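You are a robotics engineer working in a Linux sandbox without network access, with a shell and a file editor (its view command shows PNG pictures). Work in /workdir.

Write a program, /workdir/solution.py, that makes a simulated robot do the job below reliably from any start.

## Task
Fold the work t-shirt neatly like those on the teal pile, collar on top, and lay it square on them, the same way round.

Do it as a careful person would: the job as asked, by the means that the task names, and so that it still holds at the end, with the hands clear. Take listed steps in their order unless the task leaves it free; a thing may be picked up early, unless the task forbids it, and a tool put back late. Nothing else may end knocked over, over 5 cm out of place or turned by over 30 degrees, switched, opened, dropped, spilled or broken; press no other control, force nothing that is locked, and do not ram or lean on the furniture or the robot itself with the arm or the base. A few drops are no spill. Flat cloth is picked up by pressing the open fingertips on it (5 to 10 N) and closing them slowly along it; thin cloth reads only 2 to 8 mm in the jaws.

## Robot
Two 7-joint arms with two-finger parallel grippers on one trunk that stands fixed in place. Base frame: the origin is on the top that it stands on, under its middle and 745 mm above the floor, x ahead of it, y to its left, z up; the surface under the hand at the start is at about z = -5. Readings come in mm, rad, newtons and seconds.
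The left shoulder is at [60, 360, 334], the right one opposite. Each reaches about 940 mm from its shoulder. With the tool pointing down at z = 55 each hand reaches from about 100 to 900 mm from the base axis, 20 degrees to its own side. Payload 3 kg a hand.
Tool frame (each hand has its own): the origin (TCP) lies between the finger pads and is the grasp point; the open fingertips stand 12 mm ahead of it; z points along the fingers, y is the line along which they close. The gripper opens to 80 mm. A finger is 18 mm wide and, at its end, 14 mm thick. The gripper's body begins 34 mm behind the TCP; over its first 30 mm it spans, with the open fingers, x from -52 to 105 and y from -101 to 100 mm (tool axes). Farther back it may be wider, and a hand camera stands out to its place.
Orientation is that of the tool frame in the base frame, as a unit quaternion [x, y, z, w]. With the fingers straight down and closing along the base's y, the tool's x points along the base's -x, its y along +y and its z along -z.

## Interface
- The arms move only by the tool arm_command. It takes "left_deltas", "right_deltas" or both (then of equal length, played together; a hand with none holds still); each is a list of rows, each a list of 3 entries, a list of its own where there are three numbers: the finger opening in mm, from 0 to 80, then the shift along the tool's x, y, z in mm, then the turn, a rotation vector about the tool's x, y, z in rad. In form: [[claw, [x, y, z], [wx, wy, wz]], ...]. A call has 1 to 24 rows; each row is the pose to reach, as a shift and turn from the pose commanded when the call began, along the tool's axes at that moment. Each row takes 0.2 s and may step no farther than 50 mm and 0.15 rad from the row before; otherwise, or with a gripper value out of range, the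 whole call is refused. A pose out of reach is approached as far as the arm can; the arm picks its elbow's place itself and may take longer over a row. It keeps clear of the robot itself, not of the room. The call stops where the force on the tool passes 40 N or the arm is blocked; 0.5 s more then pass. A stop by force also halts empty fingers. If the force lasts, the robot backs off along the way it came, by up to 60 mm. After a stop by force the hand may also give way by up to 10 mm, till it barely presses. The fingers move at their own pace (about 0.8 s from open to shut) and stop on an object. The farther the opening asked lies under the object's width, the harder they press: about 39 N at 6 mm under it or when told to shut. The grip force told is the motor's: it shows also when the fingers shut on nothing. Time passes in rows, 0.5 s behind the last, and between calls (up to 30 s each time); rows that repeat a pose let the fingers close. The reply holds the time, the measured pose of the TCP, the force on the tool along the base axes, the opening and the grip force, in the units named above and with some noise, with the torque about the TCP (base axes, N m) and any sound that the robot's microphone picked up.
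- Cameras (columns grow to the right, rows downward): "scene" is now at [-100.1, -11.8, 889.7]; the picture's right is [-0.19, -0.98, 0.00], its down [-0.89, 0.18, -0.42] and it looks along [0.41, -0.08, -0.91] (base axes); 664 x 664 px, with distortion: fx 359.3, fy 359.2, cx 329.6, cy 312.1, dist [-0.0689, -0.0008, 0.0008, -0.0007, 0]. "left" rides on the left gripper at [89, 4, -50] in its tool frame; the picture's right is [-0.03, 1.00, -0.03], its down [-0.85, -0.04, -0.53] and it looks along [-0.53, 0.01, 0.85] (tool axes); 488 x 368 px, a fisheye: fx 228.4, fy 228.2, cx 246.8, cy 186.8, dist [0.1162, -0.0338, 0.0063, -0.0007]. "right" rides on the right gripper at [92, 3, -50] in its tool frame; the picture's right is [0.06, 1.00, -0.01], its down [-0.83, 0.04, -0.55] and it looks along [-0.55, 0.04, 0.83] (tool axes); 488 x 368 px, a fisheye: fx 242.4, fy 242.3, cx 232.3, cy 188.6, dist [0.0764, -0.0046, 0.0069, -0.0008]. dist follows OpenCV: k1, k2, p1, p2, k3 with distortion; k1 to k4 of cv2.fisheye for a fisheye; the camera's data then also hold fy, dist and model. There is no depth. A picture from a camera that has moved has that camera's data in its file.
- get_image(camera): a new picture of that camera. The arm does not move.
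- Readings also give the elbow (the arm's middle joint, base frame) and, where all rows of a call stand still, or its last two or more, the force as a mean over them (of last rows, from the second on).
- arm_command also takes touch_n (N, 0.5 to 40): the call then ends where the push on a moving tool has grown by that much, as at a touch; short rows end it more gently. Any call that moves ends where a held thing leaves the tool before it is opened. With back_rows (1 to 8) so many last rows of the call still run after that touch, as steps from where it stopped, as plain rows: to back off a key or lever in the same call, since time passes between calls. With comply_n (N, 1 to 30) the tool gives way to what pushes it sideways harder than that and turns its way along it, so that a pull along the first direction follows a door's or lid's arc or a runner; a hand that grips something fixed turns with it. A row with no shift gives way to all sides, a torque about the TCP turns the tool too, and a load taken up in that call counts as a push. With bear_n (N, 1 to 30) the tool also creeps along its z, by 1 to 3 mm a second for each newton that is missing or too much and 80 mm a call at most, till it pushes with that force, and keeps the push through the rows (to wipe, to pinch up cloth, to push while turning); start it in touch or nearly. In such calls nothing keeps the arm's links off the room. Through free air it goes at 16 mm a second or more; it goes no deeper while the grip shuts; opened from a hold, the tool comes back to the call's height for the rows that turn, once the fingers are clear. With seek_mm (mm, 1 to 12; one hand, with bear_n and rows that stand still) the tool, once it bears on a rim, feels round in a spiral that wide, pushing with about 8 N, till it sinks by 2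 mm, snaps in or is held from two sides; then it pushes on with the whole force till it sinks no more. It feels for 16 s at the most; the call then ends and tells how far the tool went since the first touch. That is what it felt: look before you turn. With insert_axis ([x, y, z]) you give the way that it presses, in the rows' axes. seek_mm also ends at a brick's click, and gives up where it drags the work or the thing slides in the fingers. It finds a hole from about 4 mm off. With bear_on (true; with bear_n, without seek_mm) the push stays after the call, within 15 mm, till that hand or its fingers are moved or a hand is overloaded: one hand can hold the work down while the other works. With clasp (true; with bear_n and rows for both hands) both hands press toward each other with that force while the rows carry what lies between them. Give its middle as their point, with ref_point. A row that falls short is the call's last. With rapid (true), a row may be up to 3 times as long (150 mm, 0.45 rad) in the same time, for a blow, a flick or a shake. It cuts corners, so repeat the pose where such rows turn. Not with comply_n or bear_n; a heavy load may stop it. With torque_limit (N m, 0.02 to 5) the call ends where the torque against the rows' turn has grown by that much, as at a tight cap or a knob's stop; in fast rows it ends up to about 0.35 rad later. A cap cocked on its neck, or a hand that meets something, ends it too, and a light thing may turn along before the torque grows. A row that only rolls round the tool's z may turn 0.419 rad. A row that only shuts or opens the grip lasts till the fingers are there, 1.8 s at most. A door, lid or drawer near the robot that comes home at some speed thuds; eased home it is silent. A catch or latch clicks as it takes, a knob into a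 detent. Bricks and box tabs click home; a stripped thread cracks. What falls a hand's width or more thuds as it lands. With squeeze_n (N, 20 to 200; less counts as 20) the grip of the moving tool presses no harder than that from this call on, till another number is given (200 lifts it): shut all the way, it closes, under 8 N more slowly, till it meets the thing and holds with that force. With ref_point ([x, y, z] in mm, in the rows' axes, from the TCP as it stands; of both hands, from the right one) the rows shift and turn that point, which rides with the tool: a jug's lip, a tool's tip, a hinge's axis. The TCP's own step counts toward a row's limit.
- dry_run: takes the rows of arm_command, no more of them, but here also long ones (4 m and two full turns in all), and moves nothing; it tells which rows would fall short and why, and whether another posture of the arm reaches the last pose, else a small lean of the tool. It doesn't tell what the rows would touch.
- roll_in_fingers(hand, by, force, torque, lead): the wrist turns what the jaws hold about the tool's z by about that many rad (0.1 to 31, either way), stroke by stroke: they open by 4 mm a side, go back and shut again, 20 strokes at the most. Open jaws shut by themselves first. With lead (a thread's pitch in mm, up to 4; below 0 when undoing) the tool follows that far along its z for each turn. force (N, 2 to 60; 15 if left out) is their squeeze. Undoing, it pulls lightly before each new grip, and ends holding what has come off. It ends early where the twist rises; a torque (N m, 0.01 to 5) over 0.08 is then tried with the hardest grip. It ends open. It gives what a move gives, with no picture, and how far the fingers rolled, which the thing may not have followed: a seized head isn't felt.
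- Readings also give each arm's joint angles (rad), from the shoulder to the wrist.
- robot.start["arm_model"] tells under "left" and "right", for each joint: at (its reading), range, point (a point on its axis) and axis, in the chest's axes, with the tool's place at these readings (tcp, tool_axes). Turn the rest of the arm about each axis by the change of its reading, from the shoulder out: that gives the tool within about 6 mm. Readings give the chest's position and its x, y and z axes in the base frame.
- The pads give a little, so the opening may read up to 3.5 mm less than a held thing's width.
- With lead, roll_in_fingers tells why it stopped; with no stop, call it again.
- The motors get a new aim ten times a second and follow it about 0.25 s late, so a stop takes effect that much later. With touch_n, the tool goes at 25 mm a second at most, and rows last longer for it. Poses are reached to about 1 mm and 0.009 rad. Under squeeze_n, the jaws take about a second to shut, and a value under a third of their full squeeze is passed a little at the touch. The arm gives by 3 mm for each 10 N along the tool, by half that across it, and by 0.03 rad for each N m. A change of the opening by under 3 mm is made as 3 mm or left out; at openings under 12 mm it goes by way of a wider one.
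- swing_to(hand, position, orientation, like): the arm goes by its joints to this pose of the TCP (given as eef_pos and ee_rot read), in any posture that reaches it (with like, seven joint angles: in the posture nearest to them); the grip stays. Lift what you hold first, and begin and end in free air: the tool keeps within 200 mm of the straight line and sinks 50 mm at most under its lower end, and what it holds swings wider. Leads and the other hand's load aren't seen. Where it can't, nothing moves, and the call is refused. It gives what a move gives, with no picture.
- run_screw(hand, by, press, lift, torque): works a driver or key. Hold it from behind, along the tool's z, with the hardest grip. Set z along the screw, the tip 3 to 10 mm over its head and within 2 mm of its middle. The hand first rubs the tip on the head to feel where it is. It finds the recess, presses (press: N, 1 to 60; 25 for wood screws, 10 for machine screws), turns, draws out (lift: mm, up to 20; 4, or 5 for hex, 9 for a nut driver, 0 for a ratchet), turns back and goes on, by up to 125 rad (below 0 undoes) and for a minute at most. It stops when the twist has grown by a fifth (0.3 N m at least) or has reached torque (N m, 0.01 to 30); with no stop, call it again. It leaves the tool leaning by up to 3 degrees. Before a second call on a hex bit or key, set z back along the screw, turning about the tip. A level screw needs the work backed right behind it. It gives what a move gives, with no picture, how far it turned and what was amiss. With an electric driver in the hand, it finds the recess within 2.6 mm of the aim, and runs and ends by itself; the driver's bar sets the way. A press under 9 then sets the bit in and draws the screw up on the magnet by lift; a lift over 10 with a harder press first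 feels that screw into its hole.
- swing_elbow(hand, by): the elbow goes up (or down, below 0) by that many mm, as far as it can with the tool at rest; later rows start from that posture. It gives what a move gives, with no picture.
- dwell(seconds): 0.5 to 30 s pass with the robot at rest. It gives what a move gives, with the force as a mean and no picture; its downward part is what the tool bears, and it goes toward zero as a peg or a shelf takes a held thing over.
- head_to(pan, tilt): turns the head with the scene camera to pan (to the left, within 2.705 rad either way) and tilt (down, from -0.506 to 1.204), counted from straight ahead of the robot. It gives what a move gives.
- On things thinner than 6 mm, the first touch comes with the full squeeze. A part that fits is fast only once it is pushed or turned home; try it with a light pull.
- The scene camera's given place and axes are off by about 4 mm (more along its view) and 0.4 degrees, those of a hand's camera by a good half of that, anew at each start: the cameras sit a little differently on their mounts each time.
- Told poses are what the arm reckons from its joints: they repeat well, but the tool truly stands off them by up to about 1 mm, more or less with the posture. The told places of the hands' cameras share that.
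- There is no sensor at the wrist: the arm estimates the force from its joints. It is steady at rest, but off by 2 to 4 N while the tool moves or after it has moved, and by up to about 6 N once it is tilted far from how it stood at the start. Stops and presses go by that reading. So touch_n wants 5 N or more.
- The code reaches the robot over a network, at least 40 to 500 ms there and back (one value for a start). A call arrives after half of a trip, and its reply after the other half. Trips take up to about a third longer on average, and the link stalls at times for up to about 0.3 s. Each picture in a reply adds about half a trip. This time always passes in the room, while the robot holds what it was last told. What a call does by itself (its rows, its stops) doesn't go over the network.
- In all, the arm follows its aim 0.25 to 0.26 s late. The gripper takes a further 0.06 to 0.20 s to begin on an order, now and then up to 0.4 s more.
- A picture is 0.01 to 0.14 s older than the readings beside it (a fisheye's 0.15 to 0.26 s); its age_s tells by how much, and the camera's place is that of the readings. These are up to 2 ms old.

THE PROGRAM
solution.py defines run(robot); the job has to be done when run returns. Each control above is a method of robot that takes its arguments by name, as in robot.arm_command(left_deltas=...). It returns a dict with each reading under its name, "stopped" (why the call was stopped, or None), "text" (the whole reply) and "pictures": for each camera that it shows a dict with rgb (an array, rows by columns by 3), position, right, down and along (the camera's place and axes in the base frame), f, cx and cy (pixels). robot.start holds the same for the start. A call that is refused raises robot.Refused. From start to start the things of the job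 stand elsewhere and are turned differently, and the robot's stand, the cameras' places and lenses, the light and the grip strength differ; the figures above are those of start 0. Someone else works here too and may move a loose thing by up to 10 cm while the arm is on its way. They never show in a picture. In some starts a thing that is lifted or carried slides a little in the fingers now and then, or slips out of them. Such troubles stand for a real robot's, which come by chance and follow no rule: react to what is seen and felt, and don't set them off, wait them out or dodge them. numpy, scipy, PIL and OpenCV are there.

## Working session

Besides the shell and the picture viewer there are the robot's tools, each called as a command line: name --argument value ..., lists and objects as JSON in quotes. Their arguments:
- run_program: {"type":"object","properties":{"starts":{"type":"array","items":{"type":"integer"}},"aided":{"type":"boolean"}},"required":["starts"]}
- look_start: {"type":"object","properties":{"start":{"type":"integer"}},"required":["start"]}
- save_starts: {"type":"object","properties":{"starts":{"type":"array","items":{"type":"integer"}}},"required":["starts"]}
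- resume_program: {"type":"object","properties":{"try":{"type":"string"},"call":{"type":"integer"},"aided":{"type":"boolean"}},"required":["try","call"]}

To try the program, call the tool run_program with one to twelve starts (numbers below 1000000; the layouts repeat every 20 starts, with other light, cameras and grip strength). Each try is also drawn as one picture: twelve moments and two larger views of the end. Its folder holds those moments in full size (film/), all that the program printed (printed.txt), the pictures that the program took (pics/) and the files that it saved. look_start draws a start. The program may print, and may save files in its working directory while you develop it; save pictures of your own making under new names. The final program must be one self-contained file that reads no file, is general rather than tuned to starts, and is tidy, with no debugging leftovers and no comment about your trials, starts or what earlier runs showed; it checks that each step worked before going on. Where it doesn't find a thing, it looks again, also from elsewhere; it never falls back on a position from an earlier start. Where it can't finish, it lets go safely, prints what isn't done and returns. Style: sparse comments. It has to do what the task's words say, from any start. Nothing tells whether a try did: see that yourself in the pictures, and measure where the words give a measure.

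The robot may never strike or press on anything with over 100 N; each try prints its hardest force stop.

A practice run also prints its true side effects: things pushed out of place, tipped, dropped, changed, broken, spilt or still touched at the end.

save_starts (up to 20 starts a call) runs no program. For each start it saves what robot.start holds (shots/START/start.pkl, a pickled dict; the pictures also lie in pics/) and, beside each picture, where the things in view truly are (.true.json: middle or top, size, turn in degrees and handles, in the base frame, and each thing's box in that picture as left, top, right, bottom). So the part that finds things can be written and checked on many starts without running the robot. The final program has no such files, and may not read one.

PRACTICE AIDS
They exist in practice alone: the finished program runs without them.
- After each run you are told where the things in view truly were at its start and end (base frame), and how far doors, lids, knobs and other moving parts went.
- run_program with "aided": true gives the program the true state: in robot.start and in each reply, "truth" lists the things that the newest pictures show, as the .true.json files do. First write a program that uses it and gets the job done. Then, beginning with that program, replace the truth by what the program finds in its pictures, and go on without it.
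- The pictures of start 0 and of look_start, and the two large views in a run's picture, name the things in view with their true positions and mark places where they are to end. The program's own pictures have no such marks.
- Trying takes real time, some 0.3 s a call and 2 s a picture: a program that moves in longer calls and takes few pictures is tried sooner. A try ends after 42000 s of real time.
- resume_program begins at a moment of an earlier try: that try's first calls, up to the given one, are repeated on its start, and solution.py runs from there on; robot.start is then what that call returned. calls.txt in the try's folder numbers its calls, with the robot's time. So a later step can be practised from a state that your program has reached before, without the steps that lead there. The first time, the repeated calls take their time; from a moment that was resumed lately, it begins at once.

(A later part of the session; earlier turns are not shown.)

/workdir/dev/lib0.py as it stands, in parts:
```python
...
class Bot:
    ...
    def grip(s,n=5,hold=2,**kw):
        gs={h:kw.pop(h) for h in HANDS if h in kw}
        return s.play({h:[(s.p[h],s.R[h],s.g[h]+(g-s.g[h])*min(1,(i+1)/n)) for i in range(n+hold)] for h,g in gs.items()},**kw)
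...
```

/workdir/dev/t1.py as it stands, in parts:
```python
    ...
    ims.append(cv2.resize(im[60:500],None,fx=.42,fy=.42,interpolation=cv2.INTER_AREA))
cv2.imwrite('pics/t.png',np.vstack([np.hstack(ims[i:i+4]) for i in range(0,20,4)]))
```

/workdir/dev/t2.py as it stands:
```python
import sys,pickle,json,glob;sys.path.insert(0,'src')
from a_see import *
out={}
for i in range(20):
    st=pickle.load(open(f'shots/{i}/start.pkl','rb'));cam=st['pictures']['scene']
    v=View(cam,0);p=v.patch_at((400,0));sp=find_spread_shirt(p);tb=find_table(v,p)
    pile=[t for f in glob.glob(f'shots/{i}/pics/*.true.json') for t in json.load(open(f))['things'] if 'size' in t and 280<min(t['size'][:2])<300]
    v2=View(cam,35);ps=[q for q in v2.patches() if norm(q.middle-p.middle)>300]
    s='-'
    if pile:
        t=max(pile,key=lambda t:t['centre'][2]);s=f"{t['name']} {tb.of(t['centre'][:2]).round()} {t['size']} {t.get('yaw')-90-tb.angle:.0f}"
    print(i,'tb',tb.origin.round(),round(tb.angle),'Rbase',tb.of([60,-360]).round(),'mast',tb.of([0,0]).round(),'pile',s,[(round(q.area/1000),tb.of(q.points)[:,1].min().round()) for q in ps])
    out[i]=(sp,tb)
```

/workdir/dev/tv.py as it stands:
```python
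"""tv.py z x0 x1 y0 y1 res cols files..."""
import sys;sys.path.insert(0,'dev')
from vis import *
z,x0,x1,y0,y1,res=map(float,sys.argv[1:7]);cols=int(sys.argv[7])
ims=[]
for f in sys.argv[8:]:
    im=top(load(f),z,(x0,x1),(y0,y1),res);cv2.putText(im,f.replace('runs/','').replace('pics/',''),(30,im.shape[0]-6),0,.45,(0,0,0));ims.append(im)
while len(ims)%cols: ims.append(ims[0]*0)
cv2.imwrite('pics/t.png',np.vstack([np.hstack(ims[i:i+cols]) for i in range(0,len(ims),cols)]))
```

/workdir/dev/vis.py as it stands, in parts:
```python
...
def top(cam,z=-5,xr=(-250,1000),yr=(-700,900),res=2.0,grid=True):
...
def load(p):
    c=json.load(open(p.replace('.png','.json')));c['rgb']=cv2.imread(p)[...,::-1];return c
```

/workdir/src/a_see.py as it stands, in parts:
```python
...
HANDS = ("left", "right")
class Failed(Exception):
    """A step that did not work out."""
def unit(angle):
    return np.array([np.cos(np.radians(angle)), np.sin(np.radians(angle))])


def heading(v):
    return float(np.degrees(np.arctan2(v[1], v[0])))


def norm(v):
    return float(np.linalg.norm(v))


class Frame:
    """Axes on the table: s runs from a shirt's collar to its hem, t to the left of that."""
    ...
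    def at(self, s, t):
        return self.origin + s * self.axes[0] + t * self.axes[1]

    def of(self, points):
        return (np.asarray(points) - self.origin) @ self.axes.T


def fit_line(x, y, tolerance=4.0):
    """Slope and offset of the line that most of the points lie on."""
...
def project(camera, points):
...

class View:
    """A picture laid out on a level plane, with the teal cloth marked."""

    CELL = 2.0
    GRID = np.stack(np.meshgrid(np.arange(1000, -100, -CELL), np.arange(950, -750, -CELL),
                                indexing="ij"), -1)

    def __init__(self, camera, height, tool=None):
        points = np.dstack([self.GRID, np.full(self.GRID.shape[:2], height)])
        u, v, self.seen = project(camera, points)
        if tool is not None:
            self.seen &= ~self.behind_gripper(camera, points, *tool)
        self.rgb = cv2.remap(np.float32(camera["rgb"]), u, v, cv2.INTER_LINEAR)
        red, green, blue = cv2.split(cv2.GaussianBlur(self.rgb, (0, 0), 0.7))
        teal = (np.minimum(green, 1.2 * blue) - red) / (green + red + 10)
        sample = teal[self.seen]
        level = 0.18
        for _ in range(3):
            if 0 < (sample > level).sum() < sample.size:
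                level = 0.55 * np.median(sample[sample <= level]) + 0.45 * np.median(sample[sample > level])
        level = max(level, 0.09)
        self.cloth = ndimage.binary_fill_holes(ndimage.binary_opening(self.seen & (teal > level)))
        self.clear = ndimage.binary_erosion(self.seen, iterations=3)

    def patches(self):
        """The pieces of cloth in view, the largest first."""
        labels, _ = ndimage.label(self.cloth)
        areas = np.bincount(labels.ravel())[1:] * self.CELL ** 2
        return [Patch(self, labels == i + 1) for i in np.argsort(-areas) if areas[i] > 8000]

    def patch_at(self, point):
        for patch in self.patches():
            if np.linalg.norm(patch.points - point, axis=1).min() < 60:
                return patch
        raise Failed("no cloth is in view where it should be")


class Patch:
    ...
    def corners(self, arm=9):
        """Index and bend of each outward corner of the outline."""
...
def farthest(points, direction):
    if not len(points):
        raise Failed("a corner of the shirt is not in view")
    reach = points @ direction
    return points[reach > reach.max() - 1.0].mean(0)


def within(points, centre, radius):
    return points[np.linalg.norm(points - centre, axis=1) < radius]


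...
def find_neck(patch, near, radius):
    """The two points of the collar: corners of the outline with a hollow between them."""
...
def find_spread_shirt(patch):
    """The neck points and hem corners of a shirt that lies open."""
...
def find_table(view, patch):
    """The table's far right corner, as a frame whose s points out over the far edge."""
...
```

```bash
cd /workdir && python - <<'E'
s=open('src/a_see.py').read()
a=s.index('class View:');b=s.index('    def patches(self):')
s=s[:a]+'''class View:
    """Pictures laid out on a level plane, with the teal cloth marked."""

    CELL = 2.0
    GRID = np.stack(np.meshgrid(np.arange(1000, -100, -CELL), np.arange(950, -750, -CELL),
                                indexing="ij"), -1)

    def __init__(self, cameras, height):
        shape = self.GRID.shape[:2]
        points = np.dstack([self.GRID, np.full(shape, height)])
        self.rgb, cloth, steepest = np.zeros((*shape, 3), np.float32), np.zeros(shape, bool), np.zeros(shape)
        for camera in cameras:
            u, v, seen = project(camera, points)
            rays = points - camera["position"]
            if "tool" in camera:
                seen &= rays @ camera["tool"].apply([1, 0, 1.1]) > 0  # short of the fingers
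            rgb = cv2.remap(np.float32(camera["rgb"]), u, v, cv2.INTER_LINEAR)
            steepness = seen * -rays[..., 2] / np.linalg.norm(rays, axis=-1)
            better = steepness > steepest
            self.rgb[better], cloth[better] = rgb[better], self.teal(rgb, seen)[better]
            steepest[better] = steepness[better]
        self.cloth = ndimage.binary_fill_holes(ndimage.binary_opening(cloth))
        self.clear = ndimage.binary_erosion(steepest > 0, iterations=3)

    @staticmethod
    def teal(rgb, seen):
        red, green, blue = cv2.split(cv2.GaussianBlur(rgb, (0, 0), 0.7))
        teal = (np.minimum(green, 1.2 * blue) - red) / (green + red + 10)
        sample, level = teal[seen][::7], 0.18
        for _ in range(3):
            if 0 < (sample > level).sum() < sample.size:
                level = 0.55 * np.median(sample[sample <= level]) + 0.45 * np.median(sample[sample > level])
        return teal > max(level, 0.09)

'''+s[b:]
open('src/a_see.py','w').write(s)
for f in ('dev/t1.py','dev/t2.py'):
    t=open(f).read().replace('View(cam,','View([cam],');open(f,'w').write(t)
E
cat > src/b_move.py <<'E'


# ---------------------------------------------------------------- moving

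SHOULDER = {"left": np.array([60.0, 360.0, 334.0]), "right": np.array([60.0, -360.0, 334.0])}
FINGERS_DOWN = Rotation.from_quat([0, 1, 0, 0])
OPEN = 34.0
FINGERTIP = 12.0


def pose(place, z, yaw, lean=(0, 0)):
    """A hand's pose: its camera looks toward yaw, and its fingers lean from straight down along lean."""
    return np.array([*place, z, yaw, *lean], float)


def raised(poses, by):
    return {hand: p + [0, 0, by, 0, 0, 0] for hand, p in poses.items()}


def attitude(poses):
    yaw, lean_x, lean_y = np.radians(poses[..., 3:]).T
    return (Rotation.from_rotvec(np.stack([lean_y, -lean_x, 0 * yaw], -1))
            * Rotation.from_rotvec(np.stack([0 * yaw, 0 * yaw, yaw], -1)) * FINGERS_DOWN)


def leaned_to_reach(hand, poses):
    """The poses with the least further lean that brings the wrist within the arm's span."""
    offset = poses[:, None, :3] - SHOULDER[hand]
    extra = np.array(sorted(np.arange(-40, 60, 0.5), key=abs))[:, None]
    lean = poses[:, None, 4:] + extra * offset[..., :2] / np.linalg.norm(offset[..., :2], axis=-1, keepdims=True)
    size = np.linalg.norm(lean, axis=-1, keepdims=True) + 1e-9
    fingers = np.concatenate([np.sin(np.radians(size)) * lean / size, -np.cos(np.radians(size))], -1)
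    wrist = offset - 207 * fingers
    span = np.hypot((wrist * fingers).sum(-1), np.linalg.norm(np.cross(wrist, fingers), axis=-1) - 88)
    best = np.abs(span - np.clip(span, 220, 700)).argmin(1)
    return np.c_[poses[:, :4], lean[np.arange(len(poses)), best]]


class Arms:
    """Moves the hands and keeps track of what they were last told."""

    def __init__(self, robot):
        self.robot, self.reading = robot, robot.start
        self.pose = {hand: self.measured(hand, 0) for hand in HANDS}
        self.grip = {hand: OPEN for hand in HANDS}

    def measured(self, hand, about_yaw):
        turn = Rotation.from_quat(self.reading[hand + "_ee_rot"])
        fingers = turn.apply([0, 0, 1])
        lean = np.degrees(np.arccos(np.clip(-fingers[2], -1, 1))) * unit(heading(fingers))
        yaw = -np.degrees((attitude(pose((0, 0), 0, 0, lean)).inv() * turn).as_rotvec()[2])
        x, y, z = self.reading[hand + "_eef_pos"]
        return pose((x, y), z, about_yaw + wrapped(yaw - about_yaw), lean)

    def force(self, hand):
        return np.array(self.reading[hand + "_force"])

    def holds(self, hand):
        return self.grip[hand] == 0 and self.reading[hand + "_opening"] > 0.9

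    def play(self, tracks, **options):
        """Sends rows of poses. Tells whether a touch ended them."""
        for first in range(0, len(next(iter(tracks.values()))), 24):
            parts = {hand: track[first:first + 24] for hand, track in tracks.items()}
            rows = {}
            for hand, part in parts.items():
                back = attitude(self.pose[hand]).inv()
                shifts = back.apply(part[:, :3] - self.pose[hand][:3]).tolist()
                turns = (back * attitude(part)).as_rotvec().tolist()
                rows[hand + "_deltas"] = [[self.grip[hand], *row] for row in zip(shifts, turns)]
            self.reading = self.robot.arm_command(**rows, **options)
            stopped = self.reading["stopped"]
            touched = bool(stopped) and "as much as was asked" in stopped
            short = any(norm(part[-1, :3] - self.reading[hand + "_eef_pos"]) > 12 for hand, part in parts.items())
            for hand, part in parts.items():
                got = part[np.linalg.norm(part[:, :3] - self.reading[hand + "_eef_pos"], axis=1).argmin()]
                if touched:
                    self.pose[hand] = pose(got[:2], self.reading[hand + "_eef_pos"][2], got[3], got[4:])
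                elif stopped or short:
                    self.pose[hand] = self.measured(hand, got[3])
                else:
                    self.pose[hand] = part[-1].copy()
            if touched:
                return True
            if stopped or short:
                print('WANTED', {h: p[-1].round() for h, p in parts.items()})  #dbg
                raise Failed(stopped or "an arm cannot reach its place")
        return False

    def follow(self, keys, poses_at, step, **options):
        """Moves through the keys in even rows; poses_at gives the hands' poses for an array of keys."""
        def poses(a, b, shares):
            return {hand: leaned_to_reach(hand, p) for hand, p in poses_at(a + np.outer(shares, b - a)).items()}

        legs, fine = [], np.linspace(0, 1, 41)
        for a, b in zip(keys, keys[1:]):
            cost = np.zeros(len(fine) - 1)
            for p in poses(a, b, fine).values():
                turn = (attitude(p[:-1]).inv() * attitude(p[1:])).magnitude()
                cost = np.max([cost, np.linalg.norm(np.diff(p[:, :3], axis=0), axis=1) / step, turn / 0.125], 0)
            total = np.r_[0, np.cumsum(cost + 1e-6)]
            marks = np.linspace(0, total[-1], int(np.ceil(total[-1])) + 1)[1:]
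            legs.append(poses(a, b, np.interp(marks, total, fine)))
        return self.play({hand: np.vstack([leg[hand] for leg in legs]) for hand in legs[0]}, **options)

    def move(self, *stations, step=45, **options):
        """Moves through stations, each of which holds a pose for the same hands."""
        hands = list(stations[0])
        keys = [np.concatenate([station[hand] for hand in hands]) for station in (self.pose, *stations)]
        return self.follow(keys, lambda k: dict(zip(hands, np.hsplit(k, len(hands)))), step, **options)

    def carry(self, *stations, step=30):
        """Like move, but the line between the hands turns instead of cutting the corner."""
        def key(station):
            left, right = station["left"], station["right"]
            line = right[:2] - left[:2]
            return np.r_[(left[:2] + right[:2]) / 2, heading(line), norm(line), left[2:], right[2:]]

        def poses_at(k):
            half = (unit(k[:, 2]) * k[:, 3] / 2).T
            return {"left": np.c_[k[:, :2] - half, k[:, 4:8]], "right": np.c_[k[:, :2] + half, k[:, 8:]]}

        self.follow([key(station) for station in (self.pose, *stations)], poses_at, step)
        if not all(self.holds(hand) for hand in HANDS):
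            raise Failed("the shirt slipped out of a hand")

    def wait(self, rows, hands=HANDS):
        self.play({hand: np.tile(self.pose[hand], (rows, 1)) for hand in hands})

    def set_grip(self, opening, hands=HANDS):
        self.grip.update({hand: float(opening) for hand in hands})
        self.wait(1, hands)

    def press(self, hands, depth):
        """Lowers the open fingertips till they bear on the cloth with 5 to 10 N."""
        rest = {hand: self.force(hand)[2] for hand in hands}
        if not self.move(raised({hand: self.pose[hand] for hand in hands}, -depth), step=4, touch_n=6):
            raise Failed("the fingers feel nothing under the cloth")
        for _ in range(8):
            push = {hand: self.force(hand)[2] - rest[hand] for hand in hands}
            if all(5 <= newtons <= 10 for newtons in push.values()):
                return
            self.move({hand: raised(self.pose, np.clip((push[hand] - 7.5) / 2.2, -3.5, 3))[hand] for hand in hands})
        if min(push.values()) < 3:
            raise Failed("the fingers find no firm ground under the cloth")

    def pinch(self, spots, margin=8):
        """Pinches up the cloth at poses whose height is that of its top, give or take the margin."""
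        self.move(raised(spots, 75), raised(spots, FINGERTIP + margin))
        self.press(list(spots), 2 * margin + 15)
        for opening in (24, 14, 0):
            self.set_grip(opening, spots)
        if not all(self.holds(hand) for hand in spots):
            raise Failed("the fingers did not catch the cloth")

    def picture(self, name):
        reply = self.robot.get_image(camera=name)
        camera = dict(reply["pictures"][name])
        if name in HANDS:
            camera["tool"] = Rotation.from_quat(reply[name + "_ee_rot"])
        return camera
E
python - <<'E'
import pickle
st=pickle.load(open('/workdir/shots/0/start.pkl','rb'));print(st.keys())
E
cat runs/006_start11/pics/044_left.json; head -c 600 runs/007_start11/calls.txt | head -3; sed -i 's/^def norm(v):/def wrapped(angle):\n    return (angle + 180) % 360 - 180\n\n\ndef norm(v):/' src/a_see.py
```

```text
dict_keys(['stopped', 'text', 'time_s', 'left_eef_pos', 'left_ee_rot', 'left_force', 'left_wrist_torque', 'left_opening', 'left_gripper_force', 'left_joint angles', 'left_elbow', 'right_eef_pos', 'right_ee_rot', 'right_force', 'right_wrist_torque', 'right_opening', 'right_gripper_force', 'right_joint angles', 'right_elbow', 'chest position', 'chest axes', 'head pan, tilt', 'pictures', 'arm_model'])
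{"position": [537.4, 409.2, 347.0], "right": [0.9999, 0.0095, 0.0119], "down": [0.0019, -0.8545, 0.5195], "along": [0.0151, -0.5194, -0.8544], "f": 241.5, "cx": 256.0, "cy": 194.0, "fy": 241.3, "dist": [0.0952, -0.0125, 0.0071, -0.0008], "model": "fisheye", "age_s": 0.222}1 5.5 s arm_command
2 7.0 s arm_command
3 8.8 s arm_command
```

```bash
cd /workdir && cat >> src/a_see.py <<'E'


Folded = namedtuple("Folded", "frame length width")


def find_folded(patch):
    """A shirt whose sides are folded in. Its frame starts level with the points of the collar."""
    centre, (one, other), angle = cv2.minAreaRect(np.float32(patch.outline))
    angle += 90 * (other > one)
    s = Frame(centre, angle).of(patch.points)[:, 0]
    angle += 180 * ((s < s.min() + 30).sum() > (s > s.max() - 30).sum())
    frame = Frame(centre, wrapped(angle))
    s, t = frame.of(patch.edge).T
    body = (s > s.min() + 70) & (s < s.max() - 25)
    right, left = (fit_line(s[body & side], t[body & side]) for side in (t < 0, t > 0))
    slope, middle = (right + left) / 2
    width = left[1] - right[1]
    frame = Frame(frame.at(0, middle), frame.angle + np.degrees(np.arctan(slope)))
    s, t = frame.of(patch.outline).T
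    collar = (s[t < 0].min() + s[t > 0].min()) / 2
    end = np.median(s[(s > 0) & (np.abs(t) < 0.4 * width)])
    return Folded(Frame(frame.at(collar, 0), frame.angle), end - collar, width)


def top_height(cameras, points):
    """The height at which two pictures agree best about the cloth over the points."""
    details = []
    for camera in cameras:
        grey = np.float32(camera["rgb"]).mean(-1)
        details.append(cv2.GaussianBlur(grey, (0, 0), 1.2) - cv2.GaussianBlur(grey, (0, 0), 8))

    def agreement(height):
        samples = []
        for camera, detail in zip(cameras, details):
            u, v, _ = project(camera, np.c_[points, np.full(len(points), height)])
            samples.append(ndimage.map_coordinates(detail, [v, u], order=1))
        return np.corrcoef(samples)[0, 1]

    print('AGREE', max(agreement(h) for h in np.arange(0, 160.0, 2)))  #dbg
    return max(np.arange(0, 160.0), key=agreement)
E
cat > src/c_job.py <<'E'


# ---------------------------------------------------------------- the job

def eye_pose(place, height, yaw, tilt=0):
    """The pose that puts a hand's camera at that place, looking more steeply down by tilt."""
    p = pose(place, height, yaw, -tilt * unit(yaw))
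    p[:3] -= attitude(p).apply([90, 0, -50])
    return p


class Job:
    def __init__(self, robot):
        self.arms = Arms(robot)
        self.level = -5.0  # of the table, till the fingers have felt it

    def look(self, stations, height):
        self.arms.move(*stations, stations[-1])
        return View([self.arms.picture(hand) for hand in stations[-1]], height)

    def survey(self):
        view = View([self.arms.picture("scene")], self.level + 5)
        shirt, pile = view.patches()[:2]
        self.spread, self.table = find_spread_shirt(shirt), find_table(view, shirt)
        self.pile_at = pile.middle

    def measure_pile(self):
        arms, cameras = self.arms, []
        for side in (-170, 0):
            station = {"left": eye_pose(self.pile_at + [-40, side], self.level + 500, 0, 17)}
            arms.move(station, station)
            cameras.append(arms.picture("left"))
        patch = View(cameras[1:], self.level + 40).patch_at(self.pile_at)
        self.pile_top = top_height(cameras, within(patch.points, patch.middle, 110)[::3])
        self.pile = find_folded(View(cameras[1:], self.pile_top).patch_at(patch.middle))
        print('PILE', self.pile_top, self.pile.frame.at(self.pile.length / 2, 0).round(), round(self.pile.frame.angle, 1), round(self.pile.length), round(self.pile.width))  #dbg

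    def find_first_fold(self):
        spread, half = self.spread, self.pile.width / 2 - 6
        yaw = spread.frame.angle - 8
        view = self.look([{"left": pose((430, 60), 320, yaw), "right": pose((600, -250), 280, yaw)},
                          {"left": pose(spread.frame.at(110, -60), self.level + 240, yaw),
                           "right": pose(spread.hem_right + [-20, 0], self.level + 240, yaw)}], self.level + 4)
        right, left = find_neck(view.patch_at(spread.frame.at(70, 0)), spread.frame.origin, 130)
        neck = Frame((right + left) / 2, heading(left - right) - 90)
        s, t = neck.of(view.patch_at(neck.at(70, 0)).edge).T
        shoulder = neck.at(s[np.abs(t + half) < 4].min() + 17, -half)
        edge = view.patch_at(spread.hem_right).edge
        corner = farthest(within(edge, spread.hem_right, 100), unit(yaw - 40))
        hem = Frame(corner, heading(spread.hem_left - spread.hem_right) - 90)
        inward = norm(spread.hem_left - spread.hem_right) / 2 - half
        s, t = hem.of(edge).T
        self.spots = {"left": pose(shoulder, self.level + 3, neck.angle),
                      "right": pose(hem.at(s[np.abs(t - inward) < 4].max() - 15, inward), self.level + 3, hem.angle)}
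        self.table = Frame(self.table.origin + corner - spread.hem_right, self.table.angle)
        print('FIRST', {h: p[:4].round().tolist() for h, p in self.spots.items()}, 'nw', round(norm(left - right)), 'dn', (neck.origin - spread.frame.origin).round(), 'dh', (corner - spread.hem_right).round(), 'sA', neck.of(shoulder).round(), 'yaw', round(yaw))  #dbg

    def lift_by_first_fold(self):
        arms = self.arms
        arms.pinch(self.spots, margin=14)
        self.level = np.mean([arms.reading[hand + "_eef_pos"][2] for hand in HANDS]) - FINGERTIP - 3
        print('LEVEL', self.level)  #dbg
        left, right = (self.spots[hand][:2] for hand in HANDS)

        def line(middle, height, angle, length):
            return {hand: pose(middle + side * length / 2 * unit(angle), self.level + height, angle)
                    for hand, side in zip(HANDS, (-1, 1))}

        angle, length = self.table.angle - 90, norm(right - left)
        middle = self.table.at(-300, 370)
        arms.carry(line((left + right) / 2 + [40, 0], 150, heading(right - left) - 12, length + 25),
                   line(middle + [60, 0], 400, angle / 2, length + 70),
                   line(middle, 550, angle, length + 120), step=38)

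        def pull():
            return (arms.force("left") - arms.force("right"))[:2] @ unit(angle) / 2

        for self.span in np.arange(length + 145, length + 300, 14):
            arms.carry(line(middle, 550, angle, self.span), line(middle, 550, angle, self.span))
            print('PULL', round(self.span), round(pull(), 1))  #dbg
            if pull() > 4:
                break

    def lay_face_down(self):
        arms, table = self.arms, self.table
        room = -table.of(SHOULDER["right"][:2])[0]
        self.bench = bench = Frame(table.at(-np.clip(room - 620, 18, 80), 50), table.angle)

        def line(left_s, right_s, height, length, lean=0):
            across = np.sqrt(length ** 2 - (left_s - right_s) ** 2)
            slack = (self.span - length) / 2
            return {hand: pose(bench.at(s, t + slack), self.level + height, bench.angle - 90, -lean * bench.axes[0])
                    for hand, s, t in (("left", left_s, across), ("right", right_s, 0))}

        span = self.span
        arms.carry(line(-495, -395, 520, span), line(-495, -395, 515, span), line(-495, -395, 510, span),
                   line(-490, -395, 485, span), line(-395, -390, 392, span), line(-300, -300, 315, span),
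                   line(-75, -75, 90, span - 10, 10), line(-12, -12, 24, span - 18, 18), step=28)
        arms.set_grip(26)
        arms.move(raised(arms.pose, 50))

    def find_second_fold(self):
        arms, bench = self.arms, self.bench
        arms.grip = {hand: OPEN for hand in HANDS}
        view = self.look([{"left": eye_pose(bench.at(-250, 650), self.level + 380, bench.angle - 90),
                           "right": eye_pose(bench.at(-325, 110), self.level + 400, bench.angle)}], self.level + 5)
        arms.picture("scene")  #dbg
        patch = view.patch_at(bench.at(-180, 330))
        s, t = bench.of(patch.edge).T
        fold = (s > -80) & (t > 40) & (t < 590)
        slope, offset = fit_line(t[fold], s[fold])
        self.bench = bench = Frame(bench.at(offset, 0), bench.angle - np.degrees(np.arctan(slope)))
        edge = bench.of(patch.edge)
        collar = bench.of(np.mean(find_neck(patch, bench.at(-137, 680), 140), 0))
        corner = farthest(edge[edge[:, 1] < 200], unit(-135))
        upper = farthest(edge, unit(165))
        lower = farthest(within(edge, upper, 150), unit(-125))
        cuff = Frame(upper, heading(lower - upper)).at(35, 20)
        self.spots = {"left": cuff, "right": corner + [20, 20]}
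        self.widths = {"left": (self.pile.width - 2 * collar[0]) / 2, "right": self.pile.width}
        print('SECOND', round(slope, 3), round(offset), 'collar', collar.round(), 'corner', corner.round(), 'upper', upper.round(), 'lower', lower.round())  #dbg

    def fold_second_side(self):
        arms, bench = self.arms, self.bench
        yaws = {"left": bench.angle - 90, "right": bench.angle}
        arms.pinch({hand: pose(bench.at(*self.spots[hand]), self.level + 3, yaws[hand], -15 * bench.axes[0])
                    for hand in HANDS})

        def station(share, lift):
            poses = {}
            for hand, (s, t) in self.spots.items():
                flap = -self.widths[hand] - s
                poses[hand] = pose(bench.at(s + share * (2 * flap - 20), t), self.level + 30 + lift * flap,
                                   yaws[hand], -15 * bench.axes[0])
            return poses

        arms.carry(station(0.1, 0.15), station(0.4, 0.6), station(0.6, 0.6), station(0.9, 0.15), station(1, 0), step=20)
        arms.picture("left"), arms.picture("right")  #dbg
        arms.set_grip(26)
        arms.move(raised(arms.pose, 50))

    def find_strip(self):
        arms, bench = self.arms, self.bench
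        arms.grip = {hand: OPEN for hand in HANDS}
        view = self.look([{"left": eye_pose(bench.at(-230, 560), self.level + 350, bench.angle),
                           "right": eye_pose(bench.at(-137, 60), self.level + 380, bench.angle + 90)}], self.level + 8)
        arms.picture("scene")  #dbg
        patch = view.patch_at(bench.at(-137, 330))
        self.strip = strip = find_folded(patch)
        edge = strip.frame.of(patch.edge)
        self.spots = {}
        for hand, side in zip(HANDS, (-1, 1)):
            rim = np.median(side * edge[(np.abs(edge[:, 0] - 85) < 20) & (side * edge[:, 1] > 0), 1])
            t = side * (rim - 22)
            self.spots[hand] = np.array([edge[np.abs(edge[:, 1] - t) < 4, 0].min() + 22, t])
        print('STRIP', bench.of(strip.frame.origin).round(), round(strip.frame.angle - bench.angle, 1), round(strip.length), round(strip.width), self.spots, 'neck', strip.frame.of(find_neck(patch, strip.frame.origin, 130)).round().tolist())  #dbg

    def fold_in_half(self):
        arms, frame = self.arms, self.strip.frame
        yaws = {"left": frame.angle + 90, "right": frame.angle + 270}

        def station(along, height, lean=0):
            return {hand: pose(frame.at(s + along, t), self.level + height, yaws[hand], lean * frame.axes[0])
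                    for hand, (s, t) in self.spots.items()}

        arms.move(station(0, 200))
        arms.pinch(station(0, 6))
        arms.picture("left"), arms.picture("right")  #dbg
        arms.carry(station(10, 120), station(30, 320))
        arms.picture("left"), arms.picture("right"), arms.picture("scene")  #dbg
        arms.carry(station(180, 175, -10))
        arms.picture("left"), arms.picture("right"), arms.picture("scene")  #dbg
        arms.carry(station(325, 36, -20))
        arms.picture("left"), arms.picture("right")  #dbg
        arms.set_grip(26)
        arms.move(raised(arms.pose, 50), station(200, 300))
        arms.picture("left"), arms.picture("right"), arms.picture("scene")  #dbg


STEPS = ["survey", "measure_pile", "find_first_fold", "lift_by_first_fold", "lay_face_down", "find_second_fold", "fold_second_side", "find_strip", "fold_in_half"]
E
cat > dev/devrun.py <<'E'


import pickle, base64, traceback, time
class Spy:
    def __init__(s, r, n=0): s.r = r; s.start = r.start; s.n = n; s.log = open('log.txt', 'w'); s.last = r.start
    def __getattr__(s, k):
        f = getattr(s.r, k)
        if k == 'Refused': return f
        def call(**kw):
            s.n += 1; l = s.last = f(**kw)
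            print(s.n, k[:3], kw.get('camera', ''), 't', l['time_s'], (l['stopped'] or '')[:60], *([f"| {h[0]} {l[h+'_eef_pos']} F{l[h+'_force']} o{l[h+'_opening']} g{l[h+'_gripper_force']}" for h in HANDS] if k != 'get_image' else []), file=s.log, flush=True)
            for x in l['text'].split('\n'):
                if k != 'get_image' and not x.startswith(('time_s', 'left_', 'right_', 'left joints', 'right joints', 'chest', 'head pan')) and 'as was asked' not in x: print('  NOTE', s.n, x[:300], l['left_joint angles'], l['right_joint angles'])
            return l
        return call
def run(robot):
    spy = Spy(robot, CALL0); job = Job(spy); t0 = time.time()
    if STATE:
        d = eval(STATE); job.arms.pose = d.pop('_pose'); job.arms.grip = d.pop('_grip'); job.__dict__.update(d)
    def rp(v):
        if isinstance(v, Frame): return f'Frame({rp(v.origin)},{float(v.angle)})'
        if isinstance(v, np.ndarray): return f'np.array({v.tolist()})'
        if isinstance(v, dict): return '{' + ','.join(f'{k!r}:{rp(x)}' for k, x in v.items()) + '}'
        if hasattr(v, '_fields'): return type(v).__name__ + '(' + ','.join(map(rp, v)) + ')'
        if isinstance(v, (list, tuple)): return '[' + ','.join(map(rp, v)) + ']'
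        if isinstance(v, np.generic): return repr(v.item())
        return repr(v) if isinstance(v, (int, float, str)) else 'None'
    for name in TODO or STEPS:
        d = {k: v for k, v in job.__dict__.items() if k != 'arms'}; d['_pose'] = job.arms.pose; d['_grip'] = job.arms.grip
        open(f'state_{name}.txt', 'w').write(f'{spy.n}\n' + rp(d))
        print(f'[{name} @{spy.n} t{spy.last["time_s"]:.0f}]', end=' ')
        try: getattr(job, name)()
        except Exception as e:
            print('EXC', traceback.format_exc()[-500:] if not isinstance(e, Failed) else e); break
    print('END', spy.n, spy.last['time_s'], 'wall', round(time.time() - t0))
E
cat > dev/build.py <<'E'
"""build.py first last [run-folder-for-state] [extra.py] : dev build of solution.py"""
import sys,glob,re
src=''.join(open(f).read() for f in sorted(glob.glob('src/*.py')))
for x in sys.argv[3:]:
    if x.endswith('.py'): src+='\n'+open(x).read()
steps=eval(re.findall(r'^STEPS = (\[.*\])',src,re.M)[-1])
a,b=sys.argv[1:3];todo=steps[steps.index(a):steps.index(b)+1];state='';n=0
for x in sys.argv[3:]:
    if not x.endswith('.py'):
        x,_,nm=x.partition(':')
        n,state=open(f'runs/{x}/state_{nm or a}.txt').read().split('\n');print('resume',x,'call',n)
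open('solution.py','w').write(src+f'\nTODO={todo!r}\nCALL0={n}\nSTATE={state!r}\n'+open('dev/devrun.py').read())
compile(open('solution.py').read(),'s','exec')
E
cat > dev/x_air.py <<'E'
def air(self):
    self.arms.move(raised(self.spots, 75), raised(self.spots, 50))
    print([self.arms.reading[h+'_joint angles'] for h in HANDS], [self.arms.pose[h][4:].round().tolist() for h in HANDS])
Job.air = air
STEPS = ["survey", "measure_pile", "find_first_fold", "air"]
E
python dev/build.py survey air dev/x_air.py && python - <<'E'
import sys,pickle;sys.path.insert(0,'.')
from solution import *
class R: start=pickle.load(open('shots/0/start.pkl','rb'))
a=Arms(R);print(a.pose)
p=pose((300,100),50,140,(10,-20));a.reading=dict(left_ee_rot=attitude(p).as_quat(),left_eef_pos=p[:3]);print(a.measured('left',100),attitude(p).apply([0,0,1]))
E
```

```text
{'left': array([652.6, 241.7, 344.1,   0. ,   0. ,   0. ]), 'right': array([ 525.3, -195.7,  275.2,    0. ,    0. ,    0. ])}
[300. 100.  50. 140.  10. -20.] [ 0.17013606 -0.34027212 -0.92480733]
```

run_program --starts '[0,2,11,15,19,10]'

```text
start 0: the program crashed; ended at 0 s after 1 calls; force stops 0; side effects: none; picture: runs/008_start0/film.png
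truly, at the start (base frame, mm): work t-shirt middle [350.0, -5.0, 6.0], its own corners (two of the hem, then the upper outer ends) [[630.0, -169.0, -3.0], [593.0, 292.0, 9.0], [189.0, 290.0, 9.0], [269.0, -375.0, 2.0]], the middle of its top edge [124.0, -59.0, -3.0], 72% lying open
truly, at the end (base frame, mm): work t-shirt middle [350.0, -5.0, 6.0], its own corners (two of the hem, then the upper outer ends) [[630.0, -169.0, -3.0], [593.0, 292.0, 9.0], [189.0, 290.0, 9.0], [269.0, -375.0, 2.0]], the middle of its top edge [124.0, -59.0, -3.0], 72% lying open
[survey @0 t0] EXC            ~~~~~~~~~~~~~~~~~^^^^^^^^^
  File "solution.py", line 422, in picture
    reply = self.robot.get_image(camera=name)
  File "solution.py", line 627, in call
    print(s.n, k[:3], kw.get('camera', ''), 't', l['time_s'], (l['stopped'] or '')[:60], *([f"| {h[0]} {l[h+'_eef_pos']} F{l[h+'_force']} o{l[h+'_opening']} g{l[h+'_gripper_force']}" for h in HANDS] if k != 'get_image' else []), file=s.log, flush=True)
                                                 ~^^^^^^^^^^
KeyError: 'time_s'

Traceback (most recent call last):
  File "solution.py", line 651, in run
    print('END', spy.n, spy.last['time_s'], 'wall', round(time.time() - t0))
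                        ~~~~~~~~^^^^^^^^^^
KeyError: 'time_s'

start 2: the program crashed; ended at 0 s after 1 calls; force stops 0; side effects: none; picture: runs/008_start2/film.png
truly, at the start (base frame, mm): work t-shirt middle [386.0, -30.0, 4.0], its own corners (two of the hem, then the upper outer ends) [[627.0, -246.0, -4.0], [683.0, 213.0, 7.0], [287.0, 292.0, 8.0], [232.0, -376.0, 1.0]], the middle of its top edge [153.0, -37.0, -4.0], 72% lying open; folded work t-shirt middle [478.0, 484.0, 23.0], turned 72.0 degrees; folded work t-shirt middle [477.0, 496.0, 3.0], turned 69.0 degrees
truly, at the end (base frame, mm): work t-shirt middle [386.0, -30.0, 4.0], its own corners (two of the hem, then the upper outer ends) [[627.0, -246.0, -4.0], [683.0, 213.0, 7.0], [287.0, 292.0, 8.0], [232.0, -376.0, 1.0]], the middle of its top edge [153.0, -37.0, -4.0], 72% lying open; folded work t-shirt middle [478.0, 484.0, 23.0], turned 72.0 degrees; folded work t-shirt middle [477.0, 496.0, 3.0], turned 69.0 degrees
[survey @0 t0] EXC            ~~~~~~~~~~~~~~~~~^^^^^^^^^
  File "solution.py", line 422, in picture
    reply = self.robot.get_image(camera=name)
  File "solution.py", line 627, in call
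    print(s.n, k[:3], kw.get('camera', ''), 't', l['time_s'], (l['stopped'] or '')[:60], *([f"| {h[0]} {l[h+'_eef_pos']} F{l[h+'_force']} o{l[h+'_opening']} g{l[h+'_gripper_force']}" for h in HANDS] if k != 'get_image' else []), file=s.log, flush=True)
                                                 ~^^^^^^^^^^
KeyError: 'time_s'

Traceback (most recent call last):
  File "solution.py", line 651, in run
    print('END', spy.n, spy.last['time_s'], 'wall', round(time.time() - t0))
                        ~~~~~~~~^^^^^^^^^^
KeyError: 'time_s'

start 11: the program crashed; ended at 1 s after 1 calls; force stops 0; side effects: none; picture: runs/008_start11/film.png
truly, at the start (base frame, mm): work t-shirt middle [353.0, 11.0, 7.0], its own corners (two of the hem, then the upper outer ends) [[615.0, -180.0, -1.0], [625.0, 283.0, 10.0], [223.0, 321.0, 11.0], [235.0, -348.0, 4.0]], the middle of its top edge [122.0, -20.0, -1.0], 72% lying open; folded work t-shirt middle [459.0, 531.0, 26.0], turned 85.0 degrees; folded work t-shirt middle [454.0, 540.0, 6.0], turned 83.0 degrees
truly, at the end (base frame, mm): work t-shirt middle [353.0, 11.0, 7.0], its own corners (two of the hem, then the upper outer ends) [[615.0, -180.0, -1.0], [625.0, 283.0, 10.0], [223.0, 321.0, 11.0], [235.0, -348.0, 4.0]], the middle of its top edge [122.0, -20.0, -1.0], 72% lying open; folded work t-shirt middle [459.0, 531.0, 26.0], turned 85.0 degrees; folded work t-shirt middle [454.0, 540.0, 6.0], turned 83.0 degrees
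[survey @0 t0] EXC            ~~~~~~~~~~~~~~~~~^^^^^^^^^
  File "solution.py", line 422, in picture
    reply = self.robot.get_image(camera=name)
  File "solution.py", line 627, in call
    print(s.n, k[:3], kw.get('camera', ''), 't', l['time_s'], (l['stopped'] or '')[:60], *([f"| {h[0]} {l[h+'_eef_pos']} F{l[h+'_force']} o{l[h+'_opening']} g{l[h+'_gripper_force']}" for h in HANDS] if k != 'get_image' else []), file=s.log, flush=True)
                                                 ~^^^^^^^^^^
KeyError: 'time_s'

Traceback (most recent call last):
  File "solution.py", line 651, in run
    print('END', spy.n, spy.last['time_s'], 'wall', round(time.time() - t0))
                        ~~~~~~~~^^^^^^^^^^
KeyError: 'time_s'

start 15: the program crashed; ended at 0 s after 1 calls; force stops 0; side effects: none; picture: runs/008_start15/film.png
truly, at the start (base frame, mm): work t-shirt middle [426.0, 2.0, 4.0], its own corners (two of the hem, then the upper outer ends) [[728.0, -116.0, -4.0], [620.0, 334.0, 7.0], [222.0, 269.0, 8.0], [403.0, -376.0, 1.0]], the middle of its top edge [211.0, -86.0, -4.0], 72% lying open
truly, at the end (base frame, mm): work t-shirt middle [426.0, 2.0, 4.0], its own corners (two of the hem, then the upper outer ends) [[728.0, -116.0, -4.0], [620.0, 334.0, 7.0], [222.0, 269.0, 8.0], [403.0, -376.0, 1.0]], the middle of its top edge [211.0, -86.0, -4.0], 72% lying open
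[survey @0 t0] EXC            ~~~~~~~~~~~~~~~~~^^^^^^^^^
  File "solution.py", line 422, in picture
    reply = self.robot.get_image(camera=name)
  File "solution.py", line 627, in call
    print(s.n, k[:3], kw.get('camera', ''), 't', l['time_s'], (l['stopped'] or '')[:60], *([f"| {h[0]} {l[h+'_eef_pos']} F{l[h+'_force']} o{l[h+'_opening']} g{l[h+'_gripper_force']}" for h in HANDS] if k != 'get_image' else []), file=s.log, flush=True)
                                                 ~^^^^^^^^^^
KeyError: 'time_s'

Traceback (most recent call last):
  File "solution.py", line 651, in run
    print('END', spy.n, spy.last['time_s'], 'wall', round(time.time() - t0))
                        ~~~~~~~~^^^^^^^^^^
KeyError: 'time_s'

start 19: the program crashed; ended at 0 s after 1 calls; force stops 0; side effects: none; picture: runs/008_start19/film.png
truly, at the start (base frame, mm): work t-shirt middle [419.0, 41.0, 3.0], its own corners (two of the hem, then the upper outer ends) [[712.0, -97.0, -5.0], [635.0, 359.0, 6.0], [233.0, 321.0, 7.0], [370.0, -334.0, 0.0]], the middle of its top edge [198.0, -33.0, -5.0], 72% lying open; folded work t-shirt middle [407.0, 602.0, 23.0], turned 103.0 degrees; folded work t-shirt middle [402.0, 602.0, 2.0], turned 101.0 degrees
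truly, at the end (base frame, mm): work t-shirt middle [419.0, 41.0, 3.0], its own corners (two of the hem, then the upper outer ends) [[712.0, -97.0, -5.0], [635.0, 359.0, 6.0], [233.0, 321.0, 7.0], [370.0, -334.0, 0.0]], the middle of its top edge [198.0, -33.0, -5.0], 72% lying open; folded work t-shirt middle [407.0, 602.0, 23.0], turned 103.0 degrees; folded work t-shirt middle [402.0, 602.0, 2.0], turned 101.0 degrees
[survey @0 t0] EXC            ~~~~~~~~~~~~~~~~~^^^^^^^^^
  File "solution.py", line 422, in picture
    reply = self.robot.get_image(camera=name)
  File "solution.py", line 627, in call
    print(s.n, k[:3], kw.get('camera', ''), 't', l['time_s'], (l['stopped'] or '')[:60], *([f"| {h[0]} {l[h+'_eef_pos']} F{l[h+'_force']} o{l[h+'_opening']} g{l[h+'_gripper_force']}" for h in HANDS] if k != 'get_image' else []), file=s.log, flush=True)
                                                 ~^^^^^^^^^^
KeyError: 'time_s'

Traceback (most recent call last):
  File "solution.py", line 651, in run
    print('END', spy.n, spy.last['time_s'], 'wall', round(time.time() - t0))
                        ~~~~~~~~^^^^^^^^^^
KeyError: 'time_s'

start 10: the program crashed; ended at 0 s after 1 calls; force stops 0; side effects: none; picture: runs/008_start10/film.png
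truly, at the start (base frame, mm): work t-shirt middle [402.0, -90.0, 4.0], its own corners (two of the hem, then the upper outer ends) [[706.0, -203.0, -5.0], [591.0, 245.0, 7.0], [194.0, 175.0, 7.0], [384.0, -468.0, 0.0]], the middle of its top edge [188.0, -181.0, -5.0], 72% lying open; folded work t-shirt middle [399.0, 467.0, 23.0], turned 104.0 degrees
truly, at the end (base frame, mm): work t-shirt middle [402.0, -90.0, 4.0], its own corners (two of the hem, then the upper outer ends) [[706.0, -203.0, -5.0], [591.0, 245.0, 7.0], [194.0, 175.0, 7.0], [384.0, -468.0, 0.0]], the middle of its top edge [188.0, -181.0, -5.0], 72% lying open; folded work t-shirt middle [399.0, 467.0, 23.0], turned 104.0 degrees
[survey @0 t0] EXC            ~~~~~~~~~~~~~~~~~^^^^^^^^^
  File "solution.py", line 422, in picture
    reply = self.robot.get_image(camera=name)
  File "solution.py", line 627, in call
    print(s.n, k[:3], kw.get('camera', ''), 't', l['time_s'], (l['stopped'] or '')[:60], *([f"| {h[0]} {l[h+'_eef_pos']} F{l[h+'_force']} o{l[h+'_opening']} g{l[h+'_gripper_force']}" for h in HANDS] if k != 'get_image' else []), file=s.log, flush=True)
                                                 ~^^^^^^^^^^
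KeyError: 'time_s'

Traceback (most recent call last):
  File "solution.py", line 651, in run
    print('END', spy.n, spy.last['time_s'], 'wall', round(time.time() - t0))
                        ~~~~~~~~^^^^^^^^^^
KeyError: 'time_s'
```

```bash
cd /workdir && python - <<'E'
s=open('src/b_move.py').read()
s=s.replace('''        reply = self.robot.get_image(camera=name)
        camera = dict(reply["pictures"][name])
        if name in HANDS:
            camera["tool"] = Rotation.from_quat(reply[name + "_ee_rot"])''','''        camera = dict(self.robot.get_image(camera=name)["pictures"][name])
        if name in HANDS:
            camera["tool"] = attitude(self.pose[name])''')
open('src/b_move.py','w').write(s)
s=open('dev/devrun.py').read()
s=s.replace("s.n += 1; l = s.last = f(**kw)\n","s.n += 1; l = f(**kw)\n            if k == 'get_image':\n                print(s.n, 'pic', kw['camera'], file=s.log); return l\n            s.last = l\n")
s=s.replace("[-500:]","[-350:]")
open('dev/devrun.py','w').write(s)
E
python dev/build.py survey air dev/x_air.py
```

```text
(no output)
```

run_program --starts '[11]'

```text
start 11: the program ran to its end; ended at 15 s after 9 calls; force stops 0; side effects: none; picture: runs/009_start11/film.png
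truly, at the start (base frame, mm): work t-shirt middle [353.0, 11.0, 7.0], its own corners (two of the hem, then the upper outer ends) [[615.0, -180.0, -1.0], [625.0, 283.0, 10.0], [223.0, 321.0, 11.0], [235.0, -348.0, 4.0]], the middle of its top edge [122.0, -20.0, -1.0], 72% lying open; folded work t-shirt middle [459.0, 531.0, 26.0], turned 85.0 degrees; folded work t-shirt middle [454.0, 540.0, 6.0], turned 83.0 degrees
truly, at the end (base frame, mm): work t-shirt middle [353.0, 11.0, 7.0], its own corners (two of the hem, then the upper outer ends) [[615.0, -180.0, -1.0], [625.0, 283.0, 10.0], [223.0, 321.0, 11.0], [235.0, -348.0, 4.0]], the middle of its top edge [122.0, -20.0, -1.0], 72% lying open
[survey @0 t0] [measure_pile @1 t0] AGREE 0.9878965216115075
PILE 28.0 [461. 532.] -5.3 351 273
[find_first_fold @5 t5] FIRST {'left': [145.0, -151.0, -2.0, -3.0], 'right': [595.0, -80.0, -2.0, -1.0]} nw 148 dn [-7. -1.] dh [-11.  -8.] sA [  50. -131.] yaw 0
[air @8 t11] [[0.803, 0.543, 0.538, 2.276, -0.63, 0.469, 1.799], [0.417, 0.618, 0.063, 1.991, -0.077, 0.536, 0.562]] [[0.0, 0.0], [0.0, 0.0]]
END 9 14.7 wall 10
```

```bash
cd /workdir && ls runs/009_start11/pics && python dev/tv.py 28 240 680 340 720 0.8 2 runs/009_start11/pics/003_left.png runs/009_start11/pics/005_left.png && python dev/build.py survey fold_in_half
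```

```text
000_left.json
000_left.png
000_right.json
000_right.png
000_scene.json
000_scene.png
001_scene.json
001_scene.png
003_left.json
003_left.png
006_left.json
006_left.png
009_left.json
009_left.png
010_right.json
010_right.pngTraceback (most recent call last):
  File "/workdir/dev/tv.py", line 7, in <module>
    im=top(load(f),z,(x0,x1),(y0,y1),res);cv2.putText(im,f.replace('runs/','').replace('pics/',''),(30,im.shape[0]-6),0,.45,(0,0,0));ims.append(im)
           ~~~~^^^
  File "/workdir/dev/vis.py", line 32, in load
    c=json.load(open(p.replace('.png','.json')));c['rgb']=cv2.imread(p)[...,::-1];return c
                ~~~~^^^^^^^^^^^^^^^^^^^^^^^^^^^
FileNotFoundError: [Errno 2] No such file or directory: 'runs/009_start11/pics/005_left.json'
```

run_program --starts '[11,19,0]' --aided true

```text
start 11: the program ran to its end; ended at 15 s after 9 calls; force stops 0; side effects: none; picture: runs/010_start11/film.png
truly, at the start (base frame, mm): work t-shirt middle [353.0, 11.0, 7.0], its own corners (two of the hem, then the upper outer ends) [[615.0, -180.0, -1.0], [625.0, 283.0, 10.0], [223.0, 321.0, 11.0], [235.0, -348.0, 4.0]], the middle of its top edge [122.0, -20.0, -1.0], 72% lying open; folded work t-shirt middle [459.0, 531.0, 26.0], turned 85.0 degrees; folded work t-shirt middle [454.0, 540.0, 6.0], turned 83.0 degrees
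truly, at the end (base frame, mm): work t-shirt middle [353.0, 11.0, 7.0], its own corners (two of the hem, then the upper outer ends) [[615.0, -180.0, -1.0], [625.0, 283.0, 10.0], [223.0, 321.0, 11.0], [235.0, -348.0, 4.0]], the middle of its top edge [122.0, -20.0, -1.0], 72% lying open
[survey @0 t0] [measure_pile @1 t0] AGREE 0.991178343618253
PILE 29.0 [461. 532.] -5.3 349 272
[find_first_fold @5 t6] FIRST {'left': [145.0, -152.0, -2.0, -3.0], 'right': [595.0, -78.0, -2.0, -1.0]} nw 146 dn [-7. -2.] dh [-10.  -7.] sA [  50. -130.] yaw 0
[air @8 t11] [[0.796, 0.545, 0.543, 2.276, -0.63, 0.468, 1.796], [0.417, 0.62, 0.066, 1.986, -0.077, 0.541, 0.562]] [[0.0, 0.0], [0.0, 0.0]]
END 9 14.8 wall 11

start 19: the program ran to its end; ended at 9 s after 8 calls; force stops 0; side effects: none; picture: runs/010_start19/film.png
truly, at the start (base frame, mm): work t-shirt middle [419.0, 41.0, 3.0], its own corners (two of the hem, then the upper outer ends) [[712.0, -97.0, -5.0], [635.0, 359.0, 6.0], [233.0, 321.0, 7.0], [370.0, -334.0, 0.0]], the middle of its top edge [198.0, -33.0, -5.0], 72% lying open; folded work t-shirt middle [407.0, 602.0, 23.0], turned 103.0 degrees; folded work t-shirt middle [402.0, 602.0, 2.0], turned 101.0 degrees
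truly, at the end (base frame, mm): work t-shirt middle [419.0, 41.0, 3.0], its own corners (two of the hem, then the upper outer ends) [[712.0, -97.0, -5.0], [635.0, 359.0, 6.0], [233.0, 321.0, 7.0], [370.0, -334.0, 0.0]], the middle of its top edge [198.0, -33.0, -5.0], 72% lying open
[survey @0 t0] [measure_pile @1 t0] AGREE 0.9836685776362957
PILE 26.0 [410. 605.] 12.8 349 272
[find_first_fold @5 t4] EXC the shirt's collar cannot be made out
END 8 8.6 wall 8

start 0: the program ran to its end; ended at 13 s after 9 calls; force stops 0; side effects: none; picture: runs/010_start0/film.png
truly, at the start (base frame, mm): work t-shirt middle [350.0, -5.0, 6.0], its own corners (two of the hem, then the upper outer ends) [[630.0, -169.0, -3.0], [593.0, 292.0, 9.0], [189.0, 290.0, 9.0], [269.0, -375.0, 2.0]], the middle of its top edge [124.0, -59.0, -3.0], 72% lying open
truly, at the end (base frame, mm): work t-shirt middle [350.0, -5.0, 6.0], its own corners (two of the hem, then the upper outer ends) [[630.0, -169.0, -3.0], [593.0, 292.0, 9.0], [189.0, 290.0, 9.0], [269.0, -375.0, 2.0]], the middle of its top edge [124.0, -59.0, -3.0], 72% lying open
[survey @0 t0] [measure_pile @1 t0] AGREE 0.9901118806190721
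PILE 27.0 [415. 540.] 5.3 348 271
[find_first_fold @5 t5] FIRST {'left': [159.0, -191.0, -2.0, 2.0], 'right': [599.0, -74.0, -2.0, 5.0]} nw 148 dn [3. 8.] dh [3. 4.] sA [  49. -129.] yaw 6
[air @8 t10] [[0.817, 0.623, 0.538, 2.131, -0.613, 0.541, 1.854], [0.4, 0.63, 0.086, 1.97, -0.094, 0.543, 0.469]] [[0.0, 0.0], [0.0, 0.0]]
END 9 13.2 wall 10
```

```bash
cd /workdir && cat > dev/t3.py <<'E'
import sys;sys.path[:0]=['dev','.']
from vis import load,top
from solution import *
c=load('runs/010_start19/pics/009_left.png');v=View([c],-1);p=v.patches()[0]
im=np.ascontiguousarray(v.rgb[...,::-1].astype(np.uint8));px=lambda q:(int((950-q[1])/2),int((1000-q[0])/2))
for q in p.edge: im[px(q)[::-1]]=(0,0,255)
print([(p.outline[i].tolist(),round(b)) for i,b in p.corners()])
a=cv2.resize(im[250:480,350:650],(600,460))
b=top(load('runs/009_start11/pics/006_left.png'),28,(230,690),(340,720),1)
cv2.imwrite('pics/t.png',np.hstack([a,b]))
E
python dev/t3.py
```

```text
Traceback (most recent call last):
  File "/workdir/dev/t3.py", line 4, in <module>
    c=load('runs/010_start19/pics/009_left.png');v=View([c],-1);p=v.patches()[0]
  File "/workdir/dev/vis.py", line 32, in load
    c=json.load(open(p.replace('.png','.json')));c['rgb']=cv2.imread(p)[...,::-1];return c
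                ~~~~^^^^^^^^^^^^^^^^^^^^^^^^^^^
FileNotFoundError: [Errno 2] No such file or directory: 'runs/010_start19/pics/009_left.json'
```

```bash
cd /workdir && ls runs/010_start19/pics/*.png; f=$(ls runs/010_start19/pics/*left.png | tail -1); sed -i "s#runs/010_start19/pics/009_left.png#$f#" dev/t3.py; python dev/t3.py
```

```text
runs/010_start19/pics/000_left.png
runs/010_start19/pics/000_right.png
runs/010_start19/pics/000_scene.png
runs/010_start19/pics/001_scene.png
runs/010_start19/pics/003_left.png
runs/010_start19/pics/005_left.png
runs/010_start19/pics/008_left.png
runs/010_start19/pics/009_right.png
[([672.0, 108.0], 91), ([660.0, 218.0], 60), ([650.0, 362.0], 83), ([534.0, 350.0], 74), ([422.0, 310.0], 63), ([376.0, 312.0], 95), ([252.0, 358.0], 116), ([172.0, 36.0], 70), ([394.0, -344.0], 64), ([446.0, -278.0], 33), ([466.0, -238.0], 52), ([542.0, -170.0], 57), ([632.0, -130.0], 85), ([704.0, -48.0], 90)]
```

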